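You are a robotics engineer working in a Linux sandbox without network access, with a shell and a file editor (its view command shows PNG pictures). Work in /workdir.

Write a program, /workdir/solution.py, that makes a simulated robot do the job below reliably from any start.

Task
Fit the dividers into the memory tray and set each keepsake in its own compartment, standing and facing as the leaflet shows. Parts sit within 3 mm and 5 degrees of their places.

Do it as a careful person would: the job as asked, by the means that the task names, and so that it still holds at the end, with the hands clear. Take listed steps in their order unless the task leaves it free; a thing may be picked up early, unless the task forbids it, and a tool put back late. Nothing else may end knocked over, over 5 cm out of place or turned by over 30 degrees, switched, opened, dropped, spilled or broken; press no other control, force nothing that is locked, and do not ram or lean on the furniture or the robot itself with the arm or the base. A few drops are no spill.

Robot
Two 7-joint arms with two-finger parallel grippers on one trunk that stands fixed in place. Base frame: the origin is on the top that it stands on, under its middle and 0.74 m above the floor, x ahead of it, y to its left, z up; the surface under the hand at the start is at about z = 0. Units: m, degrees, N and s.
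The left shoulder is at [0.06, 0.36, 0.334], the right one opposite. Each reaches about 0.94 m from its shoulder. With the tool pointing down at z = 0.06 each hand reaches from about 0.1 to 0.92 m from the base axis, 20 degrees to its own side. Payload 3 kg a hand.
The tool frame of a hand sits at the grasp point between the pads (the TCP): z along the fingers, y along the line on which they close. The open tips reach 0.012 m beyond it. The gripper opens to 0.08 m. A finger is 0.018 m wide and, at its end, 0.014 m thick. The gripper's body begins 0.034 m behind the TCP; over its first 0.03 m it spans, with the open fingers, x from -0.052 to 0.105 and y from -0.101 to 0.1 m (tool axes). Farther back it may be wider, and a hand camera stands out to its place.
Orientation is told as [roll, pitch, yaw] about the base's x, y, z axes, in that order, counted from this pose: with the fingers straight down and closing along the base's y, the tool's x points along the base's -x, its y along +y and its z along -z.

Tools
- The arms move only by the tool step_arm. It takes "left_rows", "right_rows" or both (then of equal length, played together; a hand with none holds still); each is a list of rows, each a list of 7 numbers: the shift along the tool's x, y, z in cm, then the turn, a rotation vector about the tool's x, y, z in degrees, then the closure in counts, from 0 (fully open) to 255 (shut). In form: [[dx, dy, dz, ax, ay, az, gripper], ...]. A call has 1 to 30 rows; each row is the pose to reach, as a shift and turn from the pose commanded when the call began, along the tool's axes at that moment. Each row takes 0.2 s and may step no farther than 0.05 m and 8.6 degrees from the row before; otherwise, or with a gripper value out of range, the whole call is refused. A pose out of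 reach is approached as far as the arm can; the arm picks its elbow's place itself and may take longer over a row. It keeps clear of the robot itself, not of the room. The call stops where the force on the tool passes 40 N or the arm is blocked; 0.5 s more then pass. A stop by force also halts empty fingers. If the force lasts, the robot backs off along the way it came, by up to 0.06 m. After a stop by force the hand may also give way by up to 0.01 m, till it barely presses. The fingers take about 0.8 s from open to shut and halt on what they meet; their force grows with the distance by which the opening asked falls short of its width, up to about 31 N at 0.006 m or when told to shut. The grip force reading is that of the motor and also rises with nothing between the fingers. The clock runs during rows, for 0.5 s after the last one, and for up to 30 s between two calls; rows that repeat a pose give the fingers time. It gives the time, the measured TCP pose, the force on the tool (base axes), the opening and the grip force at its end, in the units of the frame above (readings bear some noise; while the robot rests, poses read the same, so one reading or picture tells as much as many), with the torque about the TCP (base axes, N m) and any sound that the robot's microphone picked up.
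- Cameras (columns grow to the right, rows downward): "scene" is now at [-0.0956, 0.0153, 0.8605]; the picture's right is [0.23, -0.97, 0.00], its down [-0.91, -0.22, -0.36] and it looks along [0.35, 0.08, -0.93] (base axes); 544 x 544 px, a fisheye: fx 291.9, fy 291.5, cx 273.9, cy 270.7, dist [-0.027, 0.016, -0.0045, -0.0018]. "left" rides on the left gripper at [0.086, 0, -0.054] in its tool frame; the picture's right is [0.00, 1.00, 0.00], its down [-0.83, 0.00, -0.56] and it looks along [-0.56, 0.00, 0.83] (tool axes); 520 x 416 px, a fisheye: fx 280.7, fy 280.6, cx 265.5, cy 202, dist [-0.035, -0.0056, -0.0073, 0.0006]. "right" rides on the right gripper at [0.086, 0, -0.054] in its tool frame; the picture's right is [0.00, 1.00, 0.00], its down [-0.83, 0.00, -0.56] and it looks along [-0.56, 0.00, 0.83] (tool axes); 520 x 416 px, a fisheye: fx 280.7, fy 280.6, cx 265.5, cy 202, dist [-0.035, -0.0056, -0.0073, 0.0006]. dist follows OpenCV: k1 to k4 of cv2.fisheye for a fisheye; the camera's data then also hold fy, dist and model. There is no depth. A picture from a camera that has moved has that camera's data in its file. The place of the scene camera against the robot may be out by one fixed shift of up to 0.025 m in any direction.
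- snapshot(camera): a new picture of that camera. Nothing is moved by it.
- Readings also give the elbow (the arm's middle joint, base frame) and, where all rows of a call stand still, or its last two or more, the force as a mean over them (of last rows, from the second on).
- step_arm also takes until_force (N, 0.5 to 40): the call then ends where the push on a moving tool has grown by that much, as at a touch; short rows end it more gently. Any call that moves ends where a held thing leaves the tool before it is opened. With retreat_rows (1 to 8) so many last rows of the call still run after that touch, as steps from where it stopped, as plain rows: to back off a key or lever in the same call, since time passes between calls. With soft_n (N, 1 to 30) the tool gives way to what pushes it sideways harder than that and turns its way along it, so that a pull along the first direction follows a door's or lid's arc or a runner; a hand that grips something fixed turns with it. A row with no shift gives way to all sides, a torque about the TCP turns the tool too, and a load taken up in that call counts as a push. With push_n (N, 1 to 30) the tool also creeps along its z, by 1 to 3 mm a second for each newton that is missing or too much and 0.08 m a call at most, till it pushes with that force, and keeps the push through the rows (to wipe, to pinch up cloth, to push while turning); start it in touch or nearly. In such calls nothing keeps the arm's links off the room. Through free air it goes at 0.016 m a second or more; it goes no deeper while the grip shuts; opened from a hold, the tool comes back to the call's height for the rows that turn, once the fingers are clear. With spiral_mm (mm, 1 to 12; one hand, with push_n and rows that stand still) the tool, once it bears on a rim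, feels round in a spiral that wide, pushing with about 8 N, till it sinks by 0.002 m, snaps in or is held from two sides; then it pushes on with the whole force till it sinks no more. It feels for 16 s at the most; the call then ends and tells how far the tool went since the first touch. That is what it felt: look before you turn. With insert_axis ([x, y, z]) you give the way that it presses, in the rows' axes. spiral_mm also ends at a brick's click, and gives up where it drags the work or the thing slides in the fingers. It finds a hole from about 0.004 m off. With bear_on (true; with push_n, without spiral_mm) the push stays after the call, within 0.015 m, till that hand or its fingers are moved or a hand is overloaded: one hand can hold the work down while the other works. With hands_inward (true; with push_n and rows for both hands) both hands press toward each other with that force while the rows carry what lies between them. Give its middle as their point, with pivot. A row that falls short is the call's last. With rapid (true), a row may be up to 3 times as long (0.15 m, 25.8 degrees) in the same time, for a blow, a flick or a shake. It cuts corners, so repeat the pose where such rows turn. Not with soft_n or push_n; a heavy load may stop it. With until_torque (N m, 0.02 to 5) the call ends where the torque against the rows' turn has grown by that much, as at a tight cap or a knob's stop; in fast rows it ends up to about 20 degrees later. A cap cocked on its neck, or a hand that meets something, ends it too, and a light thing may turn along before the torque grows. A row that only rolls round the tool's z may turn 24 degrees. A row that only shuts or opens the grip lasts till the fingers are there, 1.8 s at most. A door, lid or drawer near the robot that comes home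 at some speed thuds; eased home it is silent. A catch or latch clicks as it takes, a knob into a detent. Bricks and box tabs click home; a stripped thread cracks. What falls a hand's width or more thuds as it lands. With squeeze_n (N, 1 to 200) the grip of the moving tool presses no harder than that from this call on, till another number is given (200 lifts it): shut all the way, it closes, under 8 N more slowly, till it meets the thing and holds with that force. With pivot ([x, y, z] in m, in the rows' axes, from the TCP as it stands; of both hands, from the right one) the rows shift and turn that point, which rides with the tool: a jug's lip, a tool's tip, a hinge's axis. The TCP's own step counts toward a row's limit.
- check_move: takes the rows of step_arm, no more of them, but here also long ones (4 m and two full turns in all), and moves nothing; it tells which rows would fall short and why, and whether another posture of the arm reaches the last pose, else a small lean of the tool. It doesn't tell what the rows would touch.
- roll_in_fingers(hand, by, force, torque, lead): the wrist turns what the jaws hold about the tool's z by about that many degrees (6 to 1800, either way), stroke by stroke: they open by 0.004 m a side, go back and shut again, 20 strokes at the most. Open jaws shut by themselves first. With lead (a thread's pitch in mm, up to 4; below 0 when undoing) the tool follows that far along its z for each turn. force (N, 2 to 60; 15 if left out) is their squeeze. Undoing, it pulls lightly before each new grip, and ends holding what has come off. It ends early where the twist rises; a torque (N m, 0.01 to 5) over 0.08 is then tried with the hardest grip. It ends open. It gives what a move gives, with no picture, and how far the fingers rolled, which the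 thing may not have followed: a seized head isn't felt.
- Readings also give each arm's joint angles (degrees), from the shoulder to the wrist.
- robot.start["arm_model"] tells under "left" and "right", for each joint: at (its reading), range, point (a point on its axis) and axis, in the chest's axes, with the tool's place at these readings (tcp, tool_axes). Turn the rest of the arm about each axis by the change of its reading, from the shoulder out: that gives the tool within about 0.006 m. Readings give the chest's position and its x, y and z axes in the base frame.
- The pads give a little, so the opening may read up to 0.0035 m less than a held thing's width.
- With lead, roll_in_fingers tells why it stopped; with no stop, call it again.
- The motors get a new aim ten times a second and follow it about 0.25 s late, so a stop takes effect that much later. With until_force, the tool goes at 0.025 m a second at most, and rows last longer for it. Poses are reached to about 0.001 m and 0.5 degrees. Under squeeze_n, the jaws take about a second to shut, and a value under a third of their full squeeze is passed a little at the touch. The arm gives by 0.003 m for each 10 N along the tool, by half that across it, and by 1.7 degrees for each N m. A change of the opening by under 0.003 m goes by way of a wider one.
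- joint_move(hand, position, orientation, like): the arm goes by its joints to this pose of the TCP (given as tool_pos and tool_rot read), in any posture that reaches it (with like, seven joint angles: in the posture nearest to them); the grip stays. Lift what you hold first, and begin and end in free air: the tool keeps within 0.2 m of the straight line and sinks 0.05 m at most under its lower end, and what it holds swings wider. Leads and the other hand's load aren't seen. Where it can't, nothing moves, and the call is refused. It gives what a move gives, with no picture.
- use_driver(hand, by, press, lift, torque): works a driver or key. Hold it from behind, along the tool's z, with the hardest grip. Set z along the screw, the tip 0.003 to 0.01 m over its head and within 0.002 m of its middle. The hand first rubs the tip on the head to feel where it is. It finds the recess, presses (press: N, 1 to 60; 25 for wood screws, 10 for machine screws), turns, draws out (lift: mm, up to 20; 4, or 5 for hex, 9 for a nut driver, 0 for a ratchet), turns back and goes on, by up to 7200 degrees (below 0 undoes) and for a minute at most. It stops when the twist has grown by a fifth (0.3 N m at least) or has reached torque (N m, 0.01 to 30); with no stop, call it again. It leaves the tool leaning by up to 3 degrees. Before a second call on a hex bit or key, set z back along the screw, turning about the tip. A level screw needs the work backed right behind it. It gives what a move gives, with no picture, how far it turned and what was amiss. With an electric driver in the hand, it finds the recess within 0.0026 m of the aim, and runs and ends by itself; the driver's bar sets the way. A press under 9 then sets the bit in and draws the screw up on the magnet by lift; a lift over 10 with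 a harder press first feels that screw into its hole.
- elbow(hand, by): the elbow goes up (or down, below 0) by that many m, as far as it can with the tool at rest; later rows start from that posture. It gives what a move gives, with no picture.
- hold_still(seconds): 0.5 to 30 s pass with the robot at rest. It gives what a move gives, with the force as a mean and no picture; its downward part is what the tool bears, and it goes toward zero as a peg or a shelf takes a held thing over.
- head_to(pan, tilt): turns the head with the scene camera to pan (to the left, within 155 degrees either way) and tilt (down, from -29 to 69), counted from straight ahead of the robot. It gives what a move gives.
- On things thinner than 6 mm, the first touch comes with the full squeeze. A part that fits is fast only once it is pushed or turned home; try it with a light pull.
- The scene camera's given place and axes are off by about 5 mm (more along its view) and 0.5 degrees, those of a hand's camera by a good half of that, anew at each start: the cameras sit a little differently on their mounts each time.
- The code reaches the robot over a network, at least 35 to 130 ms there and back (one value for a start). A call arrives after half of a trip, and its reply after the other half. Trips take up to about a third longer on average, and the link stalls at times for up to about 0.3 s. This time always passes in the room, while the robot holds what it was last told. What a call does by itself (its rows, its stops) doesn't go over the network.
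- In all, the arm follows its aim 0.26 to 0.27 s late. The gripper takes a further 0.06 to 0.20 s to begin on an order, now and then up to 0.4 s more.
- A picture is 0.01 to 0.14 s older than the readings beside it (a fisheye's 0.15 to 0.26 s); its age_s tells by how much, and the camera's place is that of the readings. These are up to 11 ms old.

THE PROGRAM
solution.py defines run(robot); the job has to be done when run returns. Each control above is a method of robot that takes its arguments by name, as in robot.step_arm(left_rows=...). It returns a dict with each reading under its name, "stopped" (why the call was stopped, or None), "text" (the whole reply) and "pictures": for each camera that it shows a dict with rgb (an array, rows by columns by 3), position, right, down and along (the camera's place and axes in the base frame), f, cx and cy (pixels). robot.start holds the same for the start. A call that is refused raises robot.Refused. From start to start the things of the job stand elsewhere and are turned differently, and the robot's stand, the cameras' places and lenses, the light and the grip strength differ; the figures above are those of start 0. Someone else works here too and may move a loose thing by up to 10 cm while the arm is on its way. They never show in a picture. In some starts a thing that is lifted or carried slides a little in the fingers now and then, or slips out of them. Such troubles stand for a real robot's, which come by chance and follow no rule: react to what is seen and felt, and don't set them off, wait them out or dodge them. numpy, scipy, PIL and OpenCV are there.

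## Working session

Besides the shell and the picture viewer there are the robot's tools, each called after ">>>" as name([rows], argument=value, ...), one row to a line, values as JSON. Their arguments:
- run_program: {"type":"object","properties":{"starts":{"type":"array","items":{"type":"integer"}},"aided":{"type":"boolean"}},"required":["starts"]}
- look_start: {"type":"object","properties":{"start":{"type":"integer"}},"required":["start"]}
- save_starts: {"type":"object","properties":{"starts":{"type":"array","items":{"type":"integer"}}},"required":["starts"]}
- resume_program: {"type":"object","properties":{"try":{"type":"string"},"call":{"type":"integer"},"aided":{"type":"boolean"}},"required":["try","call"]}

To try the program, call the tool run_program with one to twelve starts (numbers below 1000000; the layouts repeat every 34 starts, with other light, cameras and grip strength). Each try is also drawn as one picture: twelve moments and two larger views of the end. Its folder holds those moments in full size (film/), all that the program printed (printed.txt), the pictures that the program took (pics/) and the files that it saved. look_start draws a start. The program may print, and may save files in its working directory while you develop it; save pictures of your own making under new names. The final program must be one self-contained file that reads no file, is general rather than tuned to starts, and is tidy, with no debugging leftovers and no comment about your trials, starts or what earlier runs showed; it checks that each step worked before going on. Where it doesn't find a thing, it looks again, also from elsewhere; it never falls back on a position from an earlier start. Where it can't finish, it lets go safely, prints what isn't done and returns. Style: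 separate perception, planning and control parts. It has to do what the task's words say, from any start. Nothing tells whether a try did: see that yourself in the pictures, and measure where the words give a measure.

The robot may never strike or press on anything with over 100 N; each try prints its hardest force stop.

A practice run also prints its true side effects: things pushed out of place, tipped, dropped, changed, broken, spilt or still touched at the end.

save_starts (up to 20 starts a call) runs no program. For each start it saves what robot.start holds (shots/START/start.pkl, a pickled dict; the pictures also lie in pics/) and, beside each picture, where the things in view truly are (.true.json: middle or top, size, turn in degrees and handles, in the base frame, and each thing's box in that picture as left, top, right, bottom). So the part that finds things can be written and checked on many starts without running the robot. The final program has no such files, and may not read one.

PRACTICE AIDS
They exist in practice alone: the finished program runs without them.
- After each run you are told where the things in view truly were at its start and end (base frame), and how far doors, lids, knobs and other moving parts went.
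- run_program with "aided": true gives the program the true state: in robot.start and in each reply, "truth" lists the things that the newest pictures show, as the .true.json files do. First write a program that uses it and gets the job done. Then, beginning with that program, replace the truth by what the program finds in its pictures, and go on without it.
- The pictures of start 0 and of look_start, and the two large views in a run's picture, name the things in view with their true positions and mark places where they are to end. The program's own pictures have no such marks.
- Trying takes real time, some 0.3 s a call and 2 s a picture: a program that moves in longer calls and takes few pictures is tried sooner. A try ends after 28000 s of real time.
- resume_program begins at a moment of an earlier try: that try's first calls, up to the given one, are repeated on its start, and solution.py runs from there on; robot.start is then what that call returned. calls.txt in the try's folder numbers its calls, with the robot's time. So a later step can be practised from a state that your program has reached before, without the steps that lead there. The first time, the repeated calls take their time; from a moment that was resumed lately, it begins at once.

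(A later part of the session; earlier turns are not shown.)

```bash
cd /workdir && cat src/e_control.py src/b_robot.py
```

```text
# ======================================================================================
# Control
# ======================================================================================

class Setback(Exception):
    """A step didn't go as it should."""


class Stuck(Setback):
    """Trying the step again at once would change nothing."""


class Slipped(Setback):
    """What the hand held has left it."""


class TrayMoved(Setback):
    """The tray isn't where it was believed to be."""


class Bumped(Setback):
    """The arm has met something where it should have been free."""


JOINT_STRIDE = np.array([45, 35, 45, 45, 60, 60, 170])   # the most that one move by joints may cover
FINEST_SHIFT, FINEST_TURN = 1 * MM, 0.5                  # the steps in which the tool moves
SHUT = 255
EMPTY = 1.2 * MM   # shut fingers that are no wider hold nothing


class Arms:
    """Moves the robot and keeps its latest readings."""

    def __init__(self, robot):
        self.robot, self.readings = robot, dict(robot.start)
        self.closure = dict.fromkeys(HANDS, 0)
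        self.aim = {hand: self.tool(hand) for hand in HANDS}   # the pose that rows count from
        self.loads = {}                                        # the outline of what a hand holds, in its frame

    def call(self, control, **arguments):
        try:
            reply = getattr(self.robot, control)(**arguments)
        except self.robot.Refused as refusal:
            raise Setback(f"{control} was refused: {refusal}") from refusal
        self.readings.update(reply)
        return reply

    def tool(self, hand):
        axes = Rotation.from_euler("xyz", self.readings[f"{hand}_tool_rot"], degrees=True).as_matrix()
        return pose(self.readings[f"{hand}_tool_pos"], axes) @ DOWN

    def joints(self, hand):
        return np.array(self.readings[f"{hand}_joint angles"])

    def opening(self, hand):
        return self.readings[f"{hand}_grip_width"]

    def torque(self, hand):
        return np.array(self.readings[f"{hand}_moment"])

    def picture(self, camera):
        return self.call("snapshot", camera=camera)["pictures"][camera]

    def wait(self, seconds):
        self.call("hold_still", seconds=seconds)

    def _moved(self, hand, reply, aim):
        """Notes where a move ended, and that the fingers still hold their load; tells whether it was stopped."""
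        stopped = bool(reply["stopped"])
        if stopped: print("   stop:", reply["stopped"][:110])  # dbg
        if stopped and hand in self.loads:
            self.wait(0.5)
        self.aim[hand] = self.tool(hand) if stopped else aim
        if hand in self.loads and self.opening(hand) < EMPTY:
            del self.loads[hand]
            raise Slipped("it slipped out of the fingers")
        return stopped

    def _rows(self, hand, poses):
        shifts = [inverse(self.aim[hand]) @ frame for frame in poses]
        return {f"{hand}_rows": [[*map(float, shift[:3, 3] * 100), *map(float, rotation_vector(shift)),
                                  self.closure[hand]] for shift in shifts]}

    def line(self, hand, target, step=0.03):
        """Poses along the straight way to the target."""
        shift = inverse(self.aim[hand]) @ target
        vector = np.array([*shift[:3, 3], *np.radians(rotation_vector(shift))])
        distance, angle = difference(self.aim[hand], target)
        count = int(np.clip(np.ceil(max(distance / step, angle / 7)), 1, 27))
        return [self.aim[hand] @ twist(vector * (k + 1) / count) for k in range(count)]

    def follow(self, hand, poses, **guards):
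        """Goes through the poses; tells whether the tool was stopped on the way."""
        return self._moved(hand, self.call("step_arm", **self._rows(hand, poses), **guards), poses[-1])

    def move(self, hand, target, step=0.03, **guards):
        return self.follow(hand, self.line(hand, target, step), **guards)

    def glide(self, hand, target, step=0.03):
        """Goes straight to a pose in free air and comes to rest."""
        if self.follow(hand, [*self.line(hand, target, step), target, target]):
            raise Bumped("the hand was stopped in free air")

    def feel(self, hand, target, step, force):
        """Goes toward a pose till the tool meets something; a touch counts only if it is felt twice."""
        return all(self.move(hand, target, pace, until_force=force) for pace in (step, step / 2))

    def trim(self, hand, target, point=(0, 0, 0)):
        """Corrects the tool by whole steps, till a point of it is as near as can be to where the target has it."""
        miss = inverse(self.tool(hand)) @ target
        angles = FINEST_TURN * np.round(rotation_vector(miss) / FINEST_TURN)
        rotation = Rotation.from_rotvec(angles, degrees=True).as_matrix()
        shift = FINEST_SHIFT * np.round((apply(miss, point) - rotation @ point) / FINEST_SHIFT)
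        if np.linalg.norm(shift) > 0.012 or np.linalg.norm(angles) > 5:
            raise Setback("the hand didn't get where it was sent")
        if angles.any() or shift.any():
            self.glide(hand, self.aim[hand] @ pose(shift, rotation))
        self.aim[hand] = target

    def settle(self, hand, target, point=(0, 0, 0)):
        self.glide(hand, target)
        self.trim(hand, target, point)

    def can_reach(self, hand, target):
        reply = self.call("check_move", **self._rows(hand, self.line(hand, target)))
        return not any("fall short" in key for key in reply)

    def preset(self, hand, opening):
        """Sets the opening for the rows to come."""
        self.closure[hand] = int(round(SHUT * (1 - min(opening / FULL_OPENING, 1))))

    def release(self, hand, opening):
        self.loads.pop(hand, None)
        self.preset(hand, opening)
        self.follow(hand, [self.aim[hand]])

    def grip(self, hand, width, tolerance, load):
        """Shuts the fingers; tells whether they hold something of about that width."""
        self.release(hand, 0)
        if self.opening(hand) > EMPTY and abs(self.opening(hand) - width) < tolerance:
            self.loads[hand] = load
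        return hand in self.loads

    def _stride(self, hand, joints):
        """Goes to a posture that is near: by the joints, or by rows where the robot declines that."""
        tools = tool_at(hand, np.linspace(self.joints(hand), joints, 28)[1:])
        angles = Rotation.from_matrix((tools[-1] @ DOWN)[:3, :3]).as_euler("xyz", degrees=True)
        try:
            reply = self.call("joint_move", hand=hand, position=tools[-1][:3, 3].tolist(),
                              orientation=angles.tolist(), like=joints.tolist())
        except Setback:
            print("   joint_move refused", self.joints(hand), joints.round())  # dbg
            return self.follow(hand, tools)
        return self._moved(hand, reply, tools[-1])

    def travel(self, hand, path):
        """Goes through a list of postures."""
        for goal in path:
            start = self.joints(hand)
            strides = int(np.ceil(np.max((np.abs(goal - start) - 2) / JOINT_STRIDE)))
            for joints in np.linspace(start, goal, strides + 1)[1:]:
                if self._stride(hand, joints):
                    raise Bumped(f"the {hand} arm met something on its way")
                astray = ball_centres(link_frames(hand, self.joints(hand))) - ball_centres(link_frames(hand, joints))
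                if np.linalg.norm(astray, axis=1).max() > 0.04:
                    self.aim[hand] = self.tool(hand)
                    raise Setback(f"the {hand} arm didn't get where it was sent")


class Pilot:
    """Takes the arms about on planned paths, and gets views from the cameras."""

    def __init__(self, arms, scene, planner):
        self.arms, self.scene, self.planner = arms, scene, planner
        self.cameras = {name: Camera() for name in ("scene", *HANDS)}

    def look(self, name):
        picture = self.arms.picture(name)
        balls = body_balls({hand: self.arms.joints(hand) for hand in HANDS}, looking=name)
        hand = (self.arms.tool(name), self.arms.opening(name)) if name in HANDS else ()
        return View(picture, self.cameras[name], self.scene.table, balls, *hand)

    def travel(self, hand, joints):
        loads = [self.arms.loads.get(which, NO_LOAD) for which in (hand, other(hand))]
        for tries_left in (2, 1, 0):
            space = Space(self.scene, hand, self.arms.joints(other(hand)), *loads)
            path = space.path(self.arms.joints(hand), joints, seed=tries_left)
            try:
                if path is None:
                    raise Setback(f"there is no clear way for the {hand} arm")
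                return self.arms.travel(hand, path)
            except Setback as setback:
                print("   travel:", setback)  # dbg
                if isinstance(setback, (Slipped, Bumped)) or not tries_left:
                    raise

    def park(self, hand):
        if np.abs(self.arms.joints(hand) - PARKED).max() > 5:
            self.travel(hand, PARKED)

    def go(self, hand, joints, tool):
        """Takes the tool to a pose, with an idle arm out of the way; a pose that fails isn't planned again."""
        if other(hand) not in self.arms.loads:
            self.park(other(hand))
        try:
            self.travel(hand, joints)
            self.arms.glide(hand, tool)
        except Setback as setback:
            if not isinstance(setback, Slipped):
                self.planner.refused.append((hand, tool))
            raise

    def rise(self, hand):
        """Draws the hand up from among the things on the table."""
        tool = self.arms.tool(hand)
        height = HEADROOM + 0.04 - tool[2, 3]
        if height > 0:
            self.arms.aim[hand] = tool
            self.arms.move(hand, raised(tool, height), 0.006, until_force=15)

    def overview(self):
        for hand in HANDS:
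            self.park(hand)
        return self.look("scene")

    def view_of(self, point, distance, yaws, hands, leans=(0,)):
        """A view of a point from the handiest of these hands and headings; None if there is none."""
        tools = [viewpoint(point, distance, yaw, lean) for yaw, lean in product(yaws, leans)]
        tools = [tool for tool in tools if self.scene.open_between(apply(tool, CAMERA_PLACE), point)]
        for _ in range(3):
            (cost, tool, joints), hand = min(((self.planner.handiest(hand, tools, self.arms.joints(hand)), hand)
                                              for hand in hands), key=lambda option: option[0][0])
            if cost > 7:
                break
            try:
                self.go(hand, joints, tool)
                return self.look(hand)
            except Setback as setback:
                print("   view:", setback)  # dbg
                if isinstance(setback, Bumped):
                    break
        return None


# ======================================================================================
# The robot's body
# ======================================================================================

SHOULDER = np.array([0.06, -0.36, 0.334])   # of the right arm; the left one is its mirror image
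UPPER_ARM, FOREARM, WRIST_TO_TCP = np.array([[0.0825, 0, 0.316], [-0.0825, 0, 0.384], [-0.088, 0, 0.207]])
MIRROR = {"left": np.diag([1.0, -1, 1, 1]), "right": np.eye(4)}
JOINT_LOW = np.array([-164, -99, -164, 6, -164, -33, -209])
JOINT_HIGH = np.array([164, 99, 164, 174, 164, 179, 119])
PARKED = np.array([0.0, -30, 0, 90, 0, 120, 0])
DOWN = pose(rotation=np.diag([-1.0, 1, -1]))   # the tool's axes at roll, pitch and yaw 0
TIP = 0.012                                    # the fingertips' reach beyond the TCP
FULL_OPENING = 0.08
PAD_WIDTH = 18                                 # mm

STAND = Solid(("hidden", lathe((51, 0), (51, 43))), ("hidden", box((-46, 33), (-30, 30), (43, 93))),
              ("hidden", box((-105, 73), (-26, 26), (93, 111))),
              ("hidden", np.vstack([prism(circle(20, (0, 0), 8), 111, 112), prism(circle(28, (-150, 0), 8), 780, 781)])),
              *(("hidden", prism([(x, side * 360 + s * y) for x, y in ((-95, 55), (-40, 95), (90, 95), (135, 40))
                                  for s in (-1, 1)], 0, 25)) for side in (-1, 1)),
              *(("hidden", prism(circle(68, (60, side * 360), 12), 25, 140)) for side in (-1, 1)), spacing=6)
FINGERS = {side: Solid(("hidden", box((-9, 9), (0, 14 * side), (-10, 12))),
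                       ("hidden", np.vstack([box((-9, 9), (5 * side, 14 * side), (-10,)),
                                             box((-11, 11), (13 * side, 26 * side), (-26, -34))])))
           for side in (-1, 1)}
PALM = Solid(("hidden", box((-24, 24), (-101, 101), (-34, -95))),
             ("hidden", box((-53, -24), (-24, 24), (-45, -85))),
             *(("hidden", np.array([(x, y, z) for x, z in outline for y in (-half, half)], float))
               for half, outline in ((15, [(93, -49), (108, -69), (88, -85), (71, -65)]),
                                     (8, [(24, -90), (24, -104), (80, -70), (85, -80)]))), spacing=4)

# Balls that cover each link, from the foot to the hand: x, y, z and radius in the link's frame, mm.
LINK_BALLS = [np.array(balls) * MM for balls in (
    [(0, 0, -300, 75), (-75, 0, -290, 95), (0, 0, -240, 68), (0, 0, -175, 62), (0, 0, -110, 64)],
    [(0, -55, 0, 66), (0, 55, 0, 66)],
    [(0, 0, 100, 64), (0, 0, 175, 60), (20, 0, 250, 62), (82, -50, 316, 62), (82, 50, 316, 62)],
    [(-65, 0, 70, 62), (-82, 0, 150, 58)],
    [(0, 0, -170, 62), (0, -65, -90, 45), (0, 65, -90, 45), (0, -65, 0, 58), (0, 65, 0, 58)],
    [(-10, 0, 0, 58), (-88, 0, -30, 55), (-88, 0, 30, 50)],
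    [(0, 0, -130, 48), (0, -65, -130, 30), (0, 65, -130, 30), (45, 0, -85, 20), (85, 0, -62, 30),
     (-33, 0, -66, 27), *((0, y, -62, 30) for y in (-78, -39, 0, 39, 78)), (0, -30, -18, 20), (0, 30, -18, 20)])]
BALL_LINK = np.concatenate([[link] * len(balls) for link, balls in enumerate(LINK_BALLS)])
BALL_RADIUS = np.vstack(LINK_BALLS)[:, 3]
GRIPPER_BALLS = 10   # the last so many cover what PALM and FINGERS describe more closely

# The robot keeps these balls round the gripper at least so far from the axis of either arm's column.
ENVELOPE = np.array([(x, side * y, z, radius) for side in (-1, 1) for x, y, z, radius in (
    (0, 82, -46, 26), (0, 86, -95, 22), (-35, 10, -82, 23), (-40, 13, -48, 17), (106, 11, -67, 7),
    (13, 39, 7, 9), (-13, 39, 7, 9))]) * MM
COLUMN_RADIUS = 0.1


def link_frames(hand, joints):
    """The frames of the links that carry balls, the tool last, for one posture or many."""
    q = np.moveaxis(np.asarray(joints, float), -1, 0)
    upper = turn("z", q[0]) @ turn("y", q[1]) @ turn("z", q[2])
    fore = upper @ turn("y", q[3])
    rolled = fore @ turn("z", q[4])
    bent = rolled @ turn("y", q[5])
    elbow = SHOULDER + upper @ UPPER_ARM
    wrist = elbow + fore @ FOREARM
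    links = [(np.eye(3), SHOULDER), (turn("z", q[0]), SHOULDER), (upper, SHOULDER), (fore, elbow),
             (rolled, wrist), (bent, wrist), (bent @ turn("z", q[6]), wrist + bent @ WRIST_TO_TCP)]
    frames = np.tile(np.eye(4), (len(links), *q.shape[1:], 1, 1))
    for frame, (axes, origin) in zip(frames, links):
        frame[..., :3, :3], frame[..., :3, 3] = axes, origin
    return MIRROR[hand] @ frames @ MIRROR[hand]


def tool_at(hand, joints):
    return link_frames(hand, joints)[-1]


def carried(frames, points):
    """The points, given in each of the frames, in the base frame."""
    return points @ np.swapaxes(frames[..., :3, :3], -1, -2) + frames[..., None, :3, 3]


def ball_centres(frames):
    return np.concatenate([carried(frame, balls[:, :3]) for frame, balls in zip(frames, LINK_BALLS)], axis=-2)


def body_balls(joints, looking=None):
    """Centres and radii of balls that cover both arms, but for the hand that is looking."""
    return np.vstack([np.column_stack([ball_centres(link_frames(hand, joints[hand])), BALL_RADIUS + 0.012])
                      [(BALL_LINK < 5) | (hand != looking)] for hand in HANDS])


def column_gap(tools):
    """How much nearer to the arms' columns the robot will let the gripper come, for one pose or many."""
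    x, y, z = np.moveaxis(carried(tools, ENVELOPE[:, :3]), -1, 0)
    offsets = x - SHOULDER[0], np.abs(y) + SHOULDER[1], np.maximum(z - SHOULDER[2] + COLUMN_RADIUS, 0)
    return (np.linalg.norm(offsets, axis=0) - ENVELOPE[:, 3]).min(axis=-1) - COLUMN_RADIUS


def postures(hand, tool, margin=4.0):
    """Joint angles that put the tool at this pose, sampled over the last joint."""
    tool = MIRROR[hand] @ tool @ MIRROR[hand]
    q7, branch = np.array(list(product(np.arange(JOINT_LOW[6], JOINT_HIGH[6], 2.0), (-1, 1)))).T
    bent = tool[:3, :3] @ turn("z", -q7)
    wrist = tool[:3, 3] - SHOULDER - bent @ WRIST_TO_TCP
    upper, fore = np.linalg.norm([UPPER_ARM, FOREARM], axis=1)
    straight = np.arctan2(UPPER_ARM[0], UPPER_ARM[2]) - np.arctan2(FOREARM[0], FOREARM[2])
    with np.errstate(invalid="ignore"):
        q4 = np.degrees(straight + np.arccos(((wrist ** 2).sum(axis=1) - upper ** 2 - fore ** 2)
                                             / (2 * upper * fore)))
        from_fore = turn("y", -q4) @ UPPER_ARM + FOREARM
        from_bent = np.einsum("nji,nj->ni", bent, wrist)
        spread = np.arccos(from_fore[:, 2] / np.hypot(from_bent[:, 0], from_bent[:, 2]))
    q6 = wrap(np.degrees(branch * spread - np.arctan2(from_bent[:, 0], from_bent[:, 2])) - 90) + 90
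    unrolled = np.einsum("nij,nj->ni", turn("y", q6), from_bent)
    q5 = wrap(np.degrees(np.arctan2(0, from_fore[:, 0]) - np.arctan2(unrolled[:, 1], unrolled[:, 0])))
    arm = bent @ turn("y", -q6) @ turn("z", -q5) @ turn("y", -q4)
    q1, q3 = np.degrees(np.arctan2([arm[:, 1, 2], arm[:, 2, 1]], [arm[:, 0, 2], -arm[:, 2, 0]]))
    q2 = np.degrees(np.arccos(np.clip(arm[:, 2, 2], -1, 1)))
    joints = np.vstack([np.column_stack([*shoulder, q4, q5, q6, q7])
                        for shoulder in ((q1, q2, q3), (wrap(q1 + 180), -q2, wrap(q3 + 180)))])
    return joints[np.all((joints > JOINT_LOW + margin) & (joints < JOINT_HIGH - margin), axis=1)]
```

```bash
cd /workdir && cat src/d_planning.py
```

```text
# ======================================================================================
# Planning
# ======================================================================================

HOVER = 0.075       # over a grip or a place: the hand's camera has it in the middle of its picture
HEADROOM = 0.06     # all that lies on the table is lower than this
WALL_GAP = np.array([0.0, 0.14])   # walls may stand this near to the mat, behind it and at its sides
BODY_GAP = 0.035    # kept from the robot's own body, of which BODY_SLACK may be given up at a stop
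BODY_SLACK = 0.025
WORK_CENTRE = np.array([0.35, 0.0, 0.0])
MEETING_POINT = np.array([0.45, 0.0, 0.25])   # where one hand passes a thing to the other
PICK_GAP, RELEASE_GAP = 0.008, 0.002   # between each open finger and the thing
NUDGE_OPENING = 0.008
CORNER_LEANS = (0, -15, 15, -19, -24, -29, 30, -35, 42, 50, 56)   # for reaching in beside the robot's body
NO_LOAD = np.zeros((0, 3))
JOINT_WEIGHT = np.array([1.5, 1.5, 1, 1, 0.7, 0.7, 0.3]) / 180


def other(hand):
    return HANDS[1 - HANDS.index(hand)]


def effort(start, goal):
    return np.linalg.norm((goal - start) * JOINT_WEIGHT, axis=-1)


def distances(a, b):
    """From each point of one set to each of another."""
    squares = (a ** 2).sum(axis=-1)[..., None] + (b ** 2).sum(axis=-1)[..., None, :] - 2 * a @ np.swapaxes(b, -1, -2)
    return np.sqrt(squares.clip(0))


class Space:
    """The room that one arm has, with the other arm at rest and perhaps a load in either hand."""

    def __init__(self, scene, hand, other_joints=PARKED, load=NO_LOAD, other_load=NO_LOAD):
        self.scene, self.hand = scene, hand
        frames = link_frames(other(hand), other_joints)
        self.other, self.other_load = ball_centres(frames), apply(frames[-1], other_load)
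        self.loaded = len(load) > 0
        self.points = np.vstack([(0, 0, TIP), load])
        self.radii = np.concatenate([BALL_RADIUS, np.full(len(self.points), 0.004)])
        self.links = np.concatenate([BALL_LINK, np.full(len(self.points), 6)])
        self.gripper = np.arange(len(self.radii)) >= len(BALL_RADIUS) - GRIPPER_BALLS

    def gaps(self, joints, low=False):
        """Gaps to each kind of obstacle in each posture, that to the robot's body first.

        A low gripper is among the things on the table, where hand_gap checks it instead.
        """
        frames = link_frames(self.hand, joints)
        centres = np.concatenate([ball_centres(frames), carried(frames[-1], self.points)], axis=1)
        x, y, z = np.moveaxis(centres, -1, 0)
        near, far = self.scene.table.low - WALL_GAP, self.scene.table.high + WALL_GAP
        inner = self.links < 4
        own = distances(centres, centres[:, inner]) - self.radii[inner]
        own[:, self.links[:, None] - self.links[inner] < 3] = 1
        body = np.concatenate([distances(centres, self.other) - BALL_RADIUS, own[..., self.links[inner] < 2]], axis=-1)
        body[:, self.gripper[:, None] & (np.concatenate([BALL_LINK, BALL_LINK[BALL_LINK < 2]]) == 0)] = 1
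        body[:, self.links < 4, len(BALL_LINK):] = 1
        body = body.min(axis=-1) - BODY_GAP
        fixed = [body, own.min(axis=-1), np.min([far[0] - x, far[1] - y, y - near[1]], axis=0),
                 distances(centres, self.other_load).min(axis=-1, initial=1) - 0.025]
        loose = [z - HEADROOM, STAND.distance(centres) - 0.005]
        deep = (z - self.radii < HEADROOM) & ~self.gripper & (self.links > 1)
        if low and deep.any():
            loose[0][deep] = np.min([z[deep], *(solid.distance(apply(inverse(frame), centres[deep]))
                                                for solid, frame in self.scene.solids())], axis=0) - 0.005
        if self.scene.leaflet.pose is not None:
            loose.append(LEAFLET.distance(apply(inverse(self.scene.leaflet.pose), centres)) - 0.012)
        moving = self.links > 1
        gaps = [(gap - self.radii)[:, moving].min(axis=1) for gap in fixed]
        gaps += [(gap - self.radii)[:, moving & ~(self.gripper & low)].min(axis=1) for gap in loose]
        return np.array([*gaps, column_gap(frames[-1]), *([-frames[-1][:, 2, 2] - 0.4] * self.loaded)]).T

    def options(self, tool, low=False):
        """Clear postures for a pose of the tool, and how awkward each is."""
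        joints = postures(self.hand, tool)
        room = np.minimum(joints - JOINT_LOW, JOINT_HIGH - joints)
        costs = (3 * np.exp(-room / 12).sum(axis=1) + (np.abs(joints[:, [2, 4]]) / 110).sum(axis=1) ** 2
                 + np.maximum(np.abs(joints[:, 0]) - 90, 0) / 45 + np.exp((35 - joints[:, 3]) / 12)
                 + 0.7 * np.exp(-(joints[:, 5] / 12) ** 2))
        best = np.argsort(costs)[:100:2]
        if not len(best):
            return joints, costs
        gaps = self.gaps(joints[best], low)
        clear = (gaps[:, 0] > -BODY_SLACK) & (gaps[:, 1:].min(axis=1) > 0)
        return joints[best][clear], costs[best][clear] + 1.2 * np.exp(-gaps[clear].min(axis=1) / 0.015)

    def hovering(self, hover, lows, low_costs):
        """The cost and the posture of hovering such that one of the low postures is near."""
        highs, high_costs = self.options(hover)
        change = np.abs(lows[:, None] - highs).max(axis=-1)
        costs = np.where(change < 40, (low_costs[:, None] + high_costs) / 2 + change / 60, np.inf).min(axis=0)
        return (costs.min(), highs[costs.argmin()]) if np.isfinite(costs).any() else (np.inf, None)

    def path(self, start, goal, seed=0):
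        """Postures between which the joints can move evenly, from start to goal; None if there are none."""
        least = np.minimum(self.gaps(np.array([start, goal])).min(axis=0), 0) - 1e-6

        def free(a, b):
            return np.all(self.gaps(np.linspace(a, b, 2 + int(np.abs(b - a).max() / 3))) >= least)

        if free(start, goal):
            return [goal]
        random = np.random.default_rng(seed)
        nodes = random.uniform([-150, -80, -60, 50, -30, -15, -200], [150, 60, 60, 165, 30, 15, 110], (560, 7))
        nodes[:, 5] += 180 - nodes[:, 1] - nodes[:, 3]
        nodes[:200] = np.linspace(start, goal, 200) + random.normal(0, 16, (200, 7))
        nodes[200:260] = np.repeat([start, goal], 30, axis=0) + random.normal(0, 8, (60, 7))
        for end, rise, inward in product((start, goal), (0.06, 0.14, 0.22), (0, 0.1)):
            tool = tool_at(self.hand, end)
            above = postures(self.hand, raised(pose(inward * unit(WORK_CENTRE - tool[:3, 3]) * [1, 1, 0]) @ tool, rise))
            nodes = np.vstack([nodes, above[np.argsort(effort(end, above))[:12:4]]])
        nodes = nodes[np.all((nodes > JOINT_LOW + 8) & (nodes < JOINT_HIGH - 8), axis=1)]
        nodes = np.vstack([start, goal, nodes[self.gaps(nodes).min(axis=1) > 0.005]])
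        lengths = effort(nodes[:, None], nodes) ** 1.3 + 0.15
        known_free = set()
        for _ in range(600):
            distance, previous = dijkstra(lengths, indices=1, return_predecessors=True)
            if np.isinf(distance[0]):
                break
            route = [0]
            while route[-1] != 1:
                route.append(previous[route[-1]])
            for edge in zip(route, route[1:]):
                if edge not in known_free and not free(*nodes[list(edge)]):
                    lengths[edge] = lengths[edge[::-1]] = 0
                    break
                known_free.add(edge)
            else:
                return list(nodes[route[1:]])
        return None


def gap_between(pieces, obstacles, enough=0.02):
    """The least gap between two lists of (solid, pose) pairs."""
    gap = enough
    for (piece, frame), (solid, place) in product(pieces, obstacles):
        if np.linalg.norm(frame[:3, 3] - place[:3, 3]) > piece.reach + solid.reach + gap:
            continue
        relative = inverse(place) @ frame
        corners = apply(relative, piece.corners)
        if np.all(corners.min(axis=0) < solid.high + gap) and np.all(corners.max(axis=0) > solid.low - gap):
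            for body, points in ((solid, apply(relative, piece.edge_points)),
                                 (piece, apply(inverse(relative), solid.edge_points))):
                close = np.all((points > body.low - gap) & (points < body.high + gap), axis=1)
                gap = body.distance(points[close]).min(initial=gap)
    return gap


def hand_gap(tool, opening, obstacles):
    """How far the fingers and the palm are from the table, the stand and (solid, pose) pairs."""
    pieces = [(PALM, tool), *((finger, tool @ pose((0, side * opening / 2, 0))) for side, finger in FINGERS.items())]
    lowest = min(apply(frame, piece.corners)[:, 2].min() for piece, frame in pieces)
    return gap_between(pieces, [*obstacles, (STAND, np.eye(4))], min(lowest, 0.02))


def hold_of(grip, lean=0):
    """The tool's pose in the frame of the thing that it holds."""
    centred = pose((-0.75 * TIP * np.sin(np.radians(lean)), 0, 0), turn("y", lean))
    return flat_pose(grip.x * MM, grip.y * MM, grip.angle, grip.tips * MM + TIP) @ DOWN @ centred


@dataclass
class Grasp:
    hold: np.ndarray    # the tool's pose in the frame of the part
    width: float
    cost: float = 0.0
    rest: np.ndarray = field(default_factory=lambda: np.eye(4))   # how the part is to lie at a spot on the table


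def known_grasps(part, leans):
    return [Grasp(hold_of(grip, lean), grip.width * MM, grip.cost + abs(lean) / 15)
            for grip, lean in product(part.grips, leans)]


def level_holds(part, point, heading, lean, depths):
    """Holds with the pads level, and the fingertips about so many mm under a point but clear of the table."""
    tool = flat_pose(*point[:2], heading, point[2]) @ hold_of(Grip(0, 0), lean)
    deepest = apply(tool, FINGERS[1].corners)[:, 2].min() - 2 * MM
    return [inverse(part.pose) @ raised(tool, -depth) for depth in np.unique(np.minimum(np.array(depths) * MM, deepest))]


def grounded(solid, frame):
    """The pose, shifted so that the solid lies on the table at the origin."""
    return pose((*-apply(frame, solid.centre)[:2], -apply(frame, solid.corners)[:, 2].min())) @ frame


def pinch(points):
    """Where the pads meet points in the tool's frame, and how prone those are to squeeze out; None if they would."""
    x, y, z = points.T / MM
    under = (np.abs(x) < PAD_WIDTH / 2 - 1.5) & (np.abs(z) < TIP / MM - 2)
    beside = (np.abs(x) < PAD_WIDTH / 2 + 2) & (z < TIP / MM + 1.5)
    if under.sum() < 30:
        return None
    low, high = y[under].min(), y[under].max()
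    slope = max(low - y[beside].min(), y[beside].max() - high) / 3.5
    one, two = (points[under & (np.abs(y - side) < 0.5), ::2] / MM for side in (low, high))
    apart = np.maximum(one.min(axis=0) - two.max(axis=0), two.min(axis=0) - one.max(axis=0)).clip(0)
    skew = np.linalg.norm(apart) / (high - low + 1)
    twisted = min(np.ptp(0.985 * y[under] + side * 0.174 * across[under]) for across in (x, z) for side in (-1, 1))
    return (low * MM, high * MM, slope + skew + max(high - low - twisted, 0)) if slope < 0.5 and skew < 0.45 else None


def rough_grasps(part):
    """Grasps that will do to fetch a keepsake from however it lies, and to set it down as upright as can be."""
    solid, grasps = part.solid, []
    surface = np.vstack([solid.surface[0], solid.edge_points])
    x, y, _ = part.pose[:3, 2] if 6 < tilt_of(part.pose) < 174 else part.pose[:3, 0]
    headings = np.degrees(np.arctan2(y, x)) + np.arange(0, part.period if part.stands else 360, 15)
    for heading, slide, lean in product(headings, (0, -7, 7, -13, 13, -17, 17), CORNER_LEANS):
        point = part.centre + turn("z", heading)[:, 0] * slide * MM
        for hold in level_holds(part, point, heading, lean, (9, 5, 2, -1, -6)):
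            if met := pinch(apply(inverse(hold), surface)):
                low, high, flaw = met
                hold = hold @ pose((0, (low + high) / 2, 0))
                new_lean = np.clip(np.degrees(np.arctan2(hold[2, 0], -hold[2, 2])), min(CORNER_LEANS), max(CORNER_LEANS))
                rest = grounded(solid, DOWN @ pose(rotation=turn("y", new_lean)) @ inverse(hold))
                off_middle = np.linalg.norm(apply(inverse(hold), solid.centre)[::2] - (0, 0.004))
                cost = 3 * flaw + off_middle / 0.008 + max(abs(lean), abs(new_lean)) / 15 + max(tilt_of(rest) - 10, 0) / 4
                grasps.append(Grasp(hold, high - low, cost, rest))
    return grasps


def cross_grasps(divider):
    """Grasps across a fallen divider; those near an end leave the most of it for the other hand."""
    solid, frame, grasps = divider.solid, divider.pose, []
    level = flat_pose(0, 0, -yaw_of(frame)) @ frame
    width, rest = np.ptp(apply(level, solid.corners)[:, 1]), grounded(solid, level)
    for inset, side, spin, lean in product(np.arange(0.012, solid.high[0], 0.014), (-1, 1), (0, 180), (0, -15, 20)):
        point = apply(frame, solid.centre + (side * (solid.high[0] - inset), 0, 0))
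        for hold in level_holds(divider, point, yaw_of(frame) + spin, lean, (6, 3, 0)):
            depth = point[2] - apply(frame @ hold, (0, 0, TIP))[2]
            facing_in = side * hold[0, 0] < 0
            grasps.append(Grasp(hold, width, inset / 0.03 + abs(lean) / 8 + 2 * facing_in - depth / 0.002, rest))
    return grasps


def roll_of(hold):
    """By how much the tool is rolled about a divider's length, from standing over its upper edge."""
    return np.degrees(np.arctan2(-hold[1, 2], -hold[2, 2]))


def load_of(solid, held):
    """Points that outline a held solid, in the tool's frame."""
    return apply(held, np.vstack([solid.corners[::max(len(solid.corners) // 8, 1)],
                                  np.linspace(solid.low, solid.high, 9)]))


def viewpoint(point, distance, yaw, lean=0):
    """A pose of the tool from which its camera looks at a point."""
    axes = turn("z", yaw) @ DOWN[:3, :3] @ turn("y", lean)
    return pose(point - axes @ (CAMERA_PLACE + distance * CAMERA_AXIS), axes)


@dataclass
class Stop:
    """One end of a transfer: the thing's pose there, and the tool's pose and posture over it."""
    cost: float
    frame: np.ndarray
    hover: np.ndarray
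    joints: np.ndarray
    opening: float
    lift: float = 0.0    # how far over its place the thing is let go, for the fingers to have room


@dataclass
class Transfer:
    cost: float
    part: Part
    hand: str
    grasp: Grasp
    pick: Stop
    place: Stop
    final: bool = True

    @property
    def hold(self):
        return self.grasp.hold


class Planner:
    """Chooses the hand, the grip and the postures for moving a part."""

    def __init__(self, scene):
        self.scene = scene
        self.refused = []    # (hand, tool pose) that the robot would not reach

    def is_refused(self, hand, tool):
        return any(hand == which and np.all(np.less(difference(tool, known), (0.006, 6)))
                   for which, known in self.refused)

    def _stop(self, part, hand, hold, frame, opening, room, lift=0.0):
        """The stop with the handiest hover from which the way down is clear, or None."""
        tool, obstacles = raised(frame @ hold, lift), self.scene.solids(part)
        if self.is_refused(hand, tool):
            return None
        space = Space(self.scene, hand, load=load_of(part.solid, inverse(hold)))
        lows = space.options(tool, low=True)
        if not len(lows[0]):
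            return None
        gate = raised(frame @ hold, self.gate_height(part, frame, hold))
        back, inward = -tool[:3, 2] * [1, 1, 0], unit((WORK_CENTRE - tool[:3, 3]) * [1, 1, 0])
        for aside in (0, 0.04, 0.08):
            hover = pose(HOVER * back + aside * inward) @ raised(frame @ hold, HOVER)
            cost, joints = space.hovering(hover, *lows)
            if joints is not None and not self.is_refused(hand, hover):
                way = [pose(share * (hover - gate)[:3, 3]) @ gate for share in (0, 0.2, 0.4, 0.7)]
                least = min(min(hand_gap(step, opening, obstacles), self.load_gap(part, step @ inverse(hold)))
                            for step in way)
                if least > 1.5 * MM:
                    cost += aside / 0.06 + lift / 0.008
                    cost += 2 * np.exp(-min(room, least) / 0.003) + 3 * np.exp(-column_gap(tool) / 0.003)
                    return Stop(cost, frame, hover, joints, opening, lift)
        return None

    def load_gap(self, part, frame):
        return gap_between([(part.solid, frame)], [*self.scene.solids(part), (STAND, np.eye(4))], 0.01)

    def gate_height(self, part, frame, hold):
        """How far to rise straight up for the fingers to clear the thing, or the thing its surroundings."""
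        heights = apply(frame, part.solid.corners)[:, 2]
        height = heights.max() - (frame @ hold)[2, 3] + TIP + 0.009
        in_tray = self.scene.tray.covers(apply(frame, part.solid.centre), part.solid.radius / 2)
        return max(height, (RIM + 8) * MM - heights.min()) if in_tray else height

    def pick_stop(self, part, hand, grasp, frame):
        tool = frame @ grasp.hold
        if column_gap(tool) < 0:
            return None
        for gap in (PICK_GAP, PICK_GAP / 2, PICK_GAP / 3):
            opening = grasp.width + 2 * gap
            room = hand_gap(tool, opening, self.scene.solids(part))
            if room > 1.5 * MM and hand_gap(tool, grasp.width + 6 * MM, [(part.solid, frame)]) > 1 * MM:
                return self._stop(part, hand, grasp.hold, frame, opening, room * gap / PICK_GAP)
        return None

    def place_stop(self, part, hand, grasp, spot):
        frame, opening = spot @ grasp.rest, grasp.width + 2 * RELEASE_GAP
        lift, room = self.release_lift(part, frame @ grasp.hold, opening)
        return None if lift is None else self._stop(part, hand, grasp.hold, frame, opening, room + 0.002, lift)

    def best_place(self, part, hand, grasp, spots):
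        stops = filter(None, (self.place_stop(part, hand, grasp, spot) for spot in spots))
        return min(stops, key=lambda stop: stop.cost, default=None)

    def release_lift(self, part, tool, opening, highest=0.022):
        """How far the tool must stay over a pose for the fingers to open there, and their room then."""
        lift, obstacles = 0.0, self.scene.solids(part)
        while lift < (0.001 if part.is_divider else highest):
            room = hand_gap(raised(tool, lift), opening, obstacles)
            if room > 1.0 * MM:
                return lift, room
            lift += max(1.05 * MM - room, 1.0 * MM)
        return None, 0.0

    def transfers(self, part, origin, spots, grasps, bound=np.inf):
        """The best way to move the part from a pose to any of some spots, if it costs less than the bound."""
        best, patience = None, 30
        for grasp, hand in sorted(product(grasps, HANDS), key=lambda way: way[0].cost):
            if grasp.cost + 1.5 > bound or patience < 0:
                break
            picks = [stop for frame in (part.alike(origin) if tilt_of(origin) < 6 else [origin])
                     if (stop := self.pick_stop(part, hand, grasp, frame)) and grasp.cost + stop.cost < bound]
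            places = [stop for spot in (spots if picks else ()) if (stop := self.place_stop(part, hand, grasp, spot))]
            patience -= bool(places)
            for pick, place in product(picks, places):
                cost = grasp.cost + pick.cost + place.cost + effort(pick.joints, place.joints)
                if cost < bound:
                    best, bound = Transfer(cost, part, hand, grasp, pick, place), cost
        return best

    def free_spots(self, part):
        """A few places on the table with room round them, the handiest first, each as a list of poses."""
        obstacles = [*self.scene.solids(part), (STAND, np.eye(4))]
        points = np.array(list(product(np.arange(0.14, 0.56, 0.04), np.arange(-0.4, 0.41, 0.04), [0.01])))
        room = np.min([solid.distance(apply(inverse(frame), points)) for solid, frame in obstacles], axis=0)
        good = (room > 0.05) & self.scene.table.holds(points, part.solid.radius + 0.03)
        awkward = np.linalg.norm(points - WORK_CENTRE, axis=1) - 3 * np.minimum(room, part.solid.radius + 0.07)
        return [[frame for yaw in range(0, 360, 45)
                 if gap_between([(part.solid, frame := flat_pose(x, y, yaw))], obstacles) > 0.018]
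                for x, y, _ in points[good][np.argsort(awkward[good])][:12:3]]

    def direct(self, part, origin):
        targets = part.alike(self.scene.target(part))
        upright = self.transfers(part, origin, targets, known_grasps(part, (0,)))
        if upright and upright.cost < 9:
            return upright
        return self.transfers(part, origin, targets, known_grasps(part, (-15, 15, -30, 30)),
                              upright.cost if upright else np.inf) or upright

    def staging(self, part, bound=np.inf):
        """A transfer to a free spot: from there the part can go straight to its place, or at least lies better."""
        for rough in (False,) * int(part.stands) + (True,) * (not part.is_divider):
            grasps = rough_grasps(part) if rough else known_grasps(part, CORNER_LEANS)
            for spots in filter(None, self.free_spots(part)):
                move = self.transfers(part, part.pose, spots, grasps, bound)
                if move is None:
                    break
                if not part.stands or self.direct(part, move.place.frame):
                    return replace(move, final=False)
        return None

    def fetching(self, divider):
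        """The best way to pick up a fallen divider. Where it can go shows only once it is in the hand."""
        best = None
        for grasp, hand in sorted(product(cross_grasps(divider), HANDS), key=lambda way: way[0].cost):
            if best and grasp.cost + 1 > best.cost:
                break
            stop = self.pick_stop(divider, hand, grasp, divider.pose)
            if stop and (best is None or grasp.cost + stop.cost < best.cost):
                best = Transfer(grasp.cost + stop.cost, divider, hand, grasp, stop, stop, final=False)
        return best

    def passing(self, divider, giver, hold):
        """The giver's posture and pose for holding a divider out, and the other hand's transfer of it from there."""
        taker, best, bound = other(giver), None, np.inf
        targets = divider.alike(self.scene.target(divider))
        fits = [(grasp, stop) for grasp in known_grasps(divider, (0, -15, 15, -30, 30))
                if (stop := self.best_place(divider, taker, grasp, targets))]
        for yaw in range(0, 360, 30):
            station = pose(MEETING_POINT, turn("z", yaw) @ turn("x", roll_of(hold) / 2)) @ pose(-divider.solid.centre)
            giving, offered, joints = self.handiest(giver, [station @ hold], PARKED)
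            for (grasp, place), frame in product(fits, divider.alike(station)):
                tool, cost = frame @ grasp.hold, giving + grasp.cost + place.cost
                if cost + 1 >= bound or self.is_refused(taker, tool) or difference(tool, offered)[0] < 0.06:
                    continue
                space, hover = Space(self.scene, taker, joints), tool @ pose((0, 0, -HOVER))
                lows = space.options(tool)
                taking, high = space.hovering(hover, *lows) if len(lows[0]) else (np.inf, None)
                if cost + taking < bound:
                    bound, pick = cost + taking, Stop(taking, frame, hover, high, FULL_OPENING / 2)
                    best = joints, offered, Transfer(bound, divider, taker, grasp, pick, place)
        return best

    def next_move(self, part):
        """A transfer of the part to its place, or else to a better spot, or else of a neighbour out of its way."""
        if part.stands:
            direct = self.direct(part, part.pose)
            if self.scene.in_compartment(part) or direct and (direct.cost < 15 or part.is_divider):
                return direct
            move = self.staging(part, direct.cost - 3 if direct else np.inf) or direct
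        else:
            move = self.fetching(part) if part.is_divider else self.staging(part)
        neighbours = {np.linalg.norm(loose.centre - part.centre): loose for loose in self.scene.loose()
                      if loose is not part and loose.pose is not None}
        for distance in sorted(neighbours):
            if move is None and distance < 0.14 + part.solid.radius:
                move = self.staging(neighbours[distance])
        return move

    def redirect(self, move, final):
        """The transfer with a new stop for the part in hand: at its place if final, else anywhere safe."""
        part = move.part
        for spots in [part.alike(self.scene.target(part))] if final else self.free_spots(part):
            if stop := self.best_place(part, move.hand, move.grasp, spots):
                return replace(move, place=stop, final=final)
        return self.redirect(move, False) if final else replace(move, place=move.pick, final=False)

    def nudging(self, part, joints):
        """The hand, its hold and its stop for pressing on the top of a part that stands in its compartment."""
        ways = []
        for lean in (0, -15, 15, -30, 30):
            for hand, angle in product(HANDS, range(0, 360, 45)):
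                hold = hold_of(Grip(0, part.solid.high[2] / MM, angle), lean)
                room = hand_gap(part.pose @ hold, NUDGE_OPENING, self.scene.solids(part))
                if room > 3 * MM and (stop := self._stop(part, hand, hold, part.pose, NUDGE_OPENING, room)):
                    ways.append((stop.cost + abs(lean) / 10 + effort(joints[hand], stop.joints), hand, hold, stop))
            if ways and min(way[0] for way in ways) < 5:
                break
        return min(ways, key=lambda way: way[0])[1:] if ways else None

    def handiest(self, hand, tools, start):
        """The handiest of these poses of the tool with its posture, as (cost, pose, posture)."""
        best = np.inf, None, None
        for tool in tools:
            joints, costs = Space(self.scene, hand).options(tool)
            if len(joints) and not self.is_refused(hand, tool):
                costs = costs + effort(start, joints)
                best = min(best, (costs.min(), tool, joints[costs.argmin()]), key=lambda option: option[0])
        return best
```

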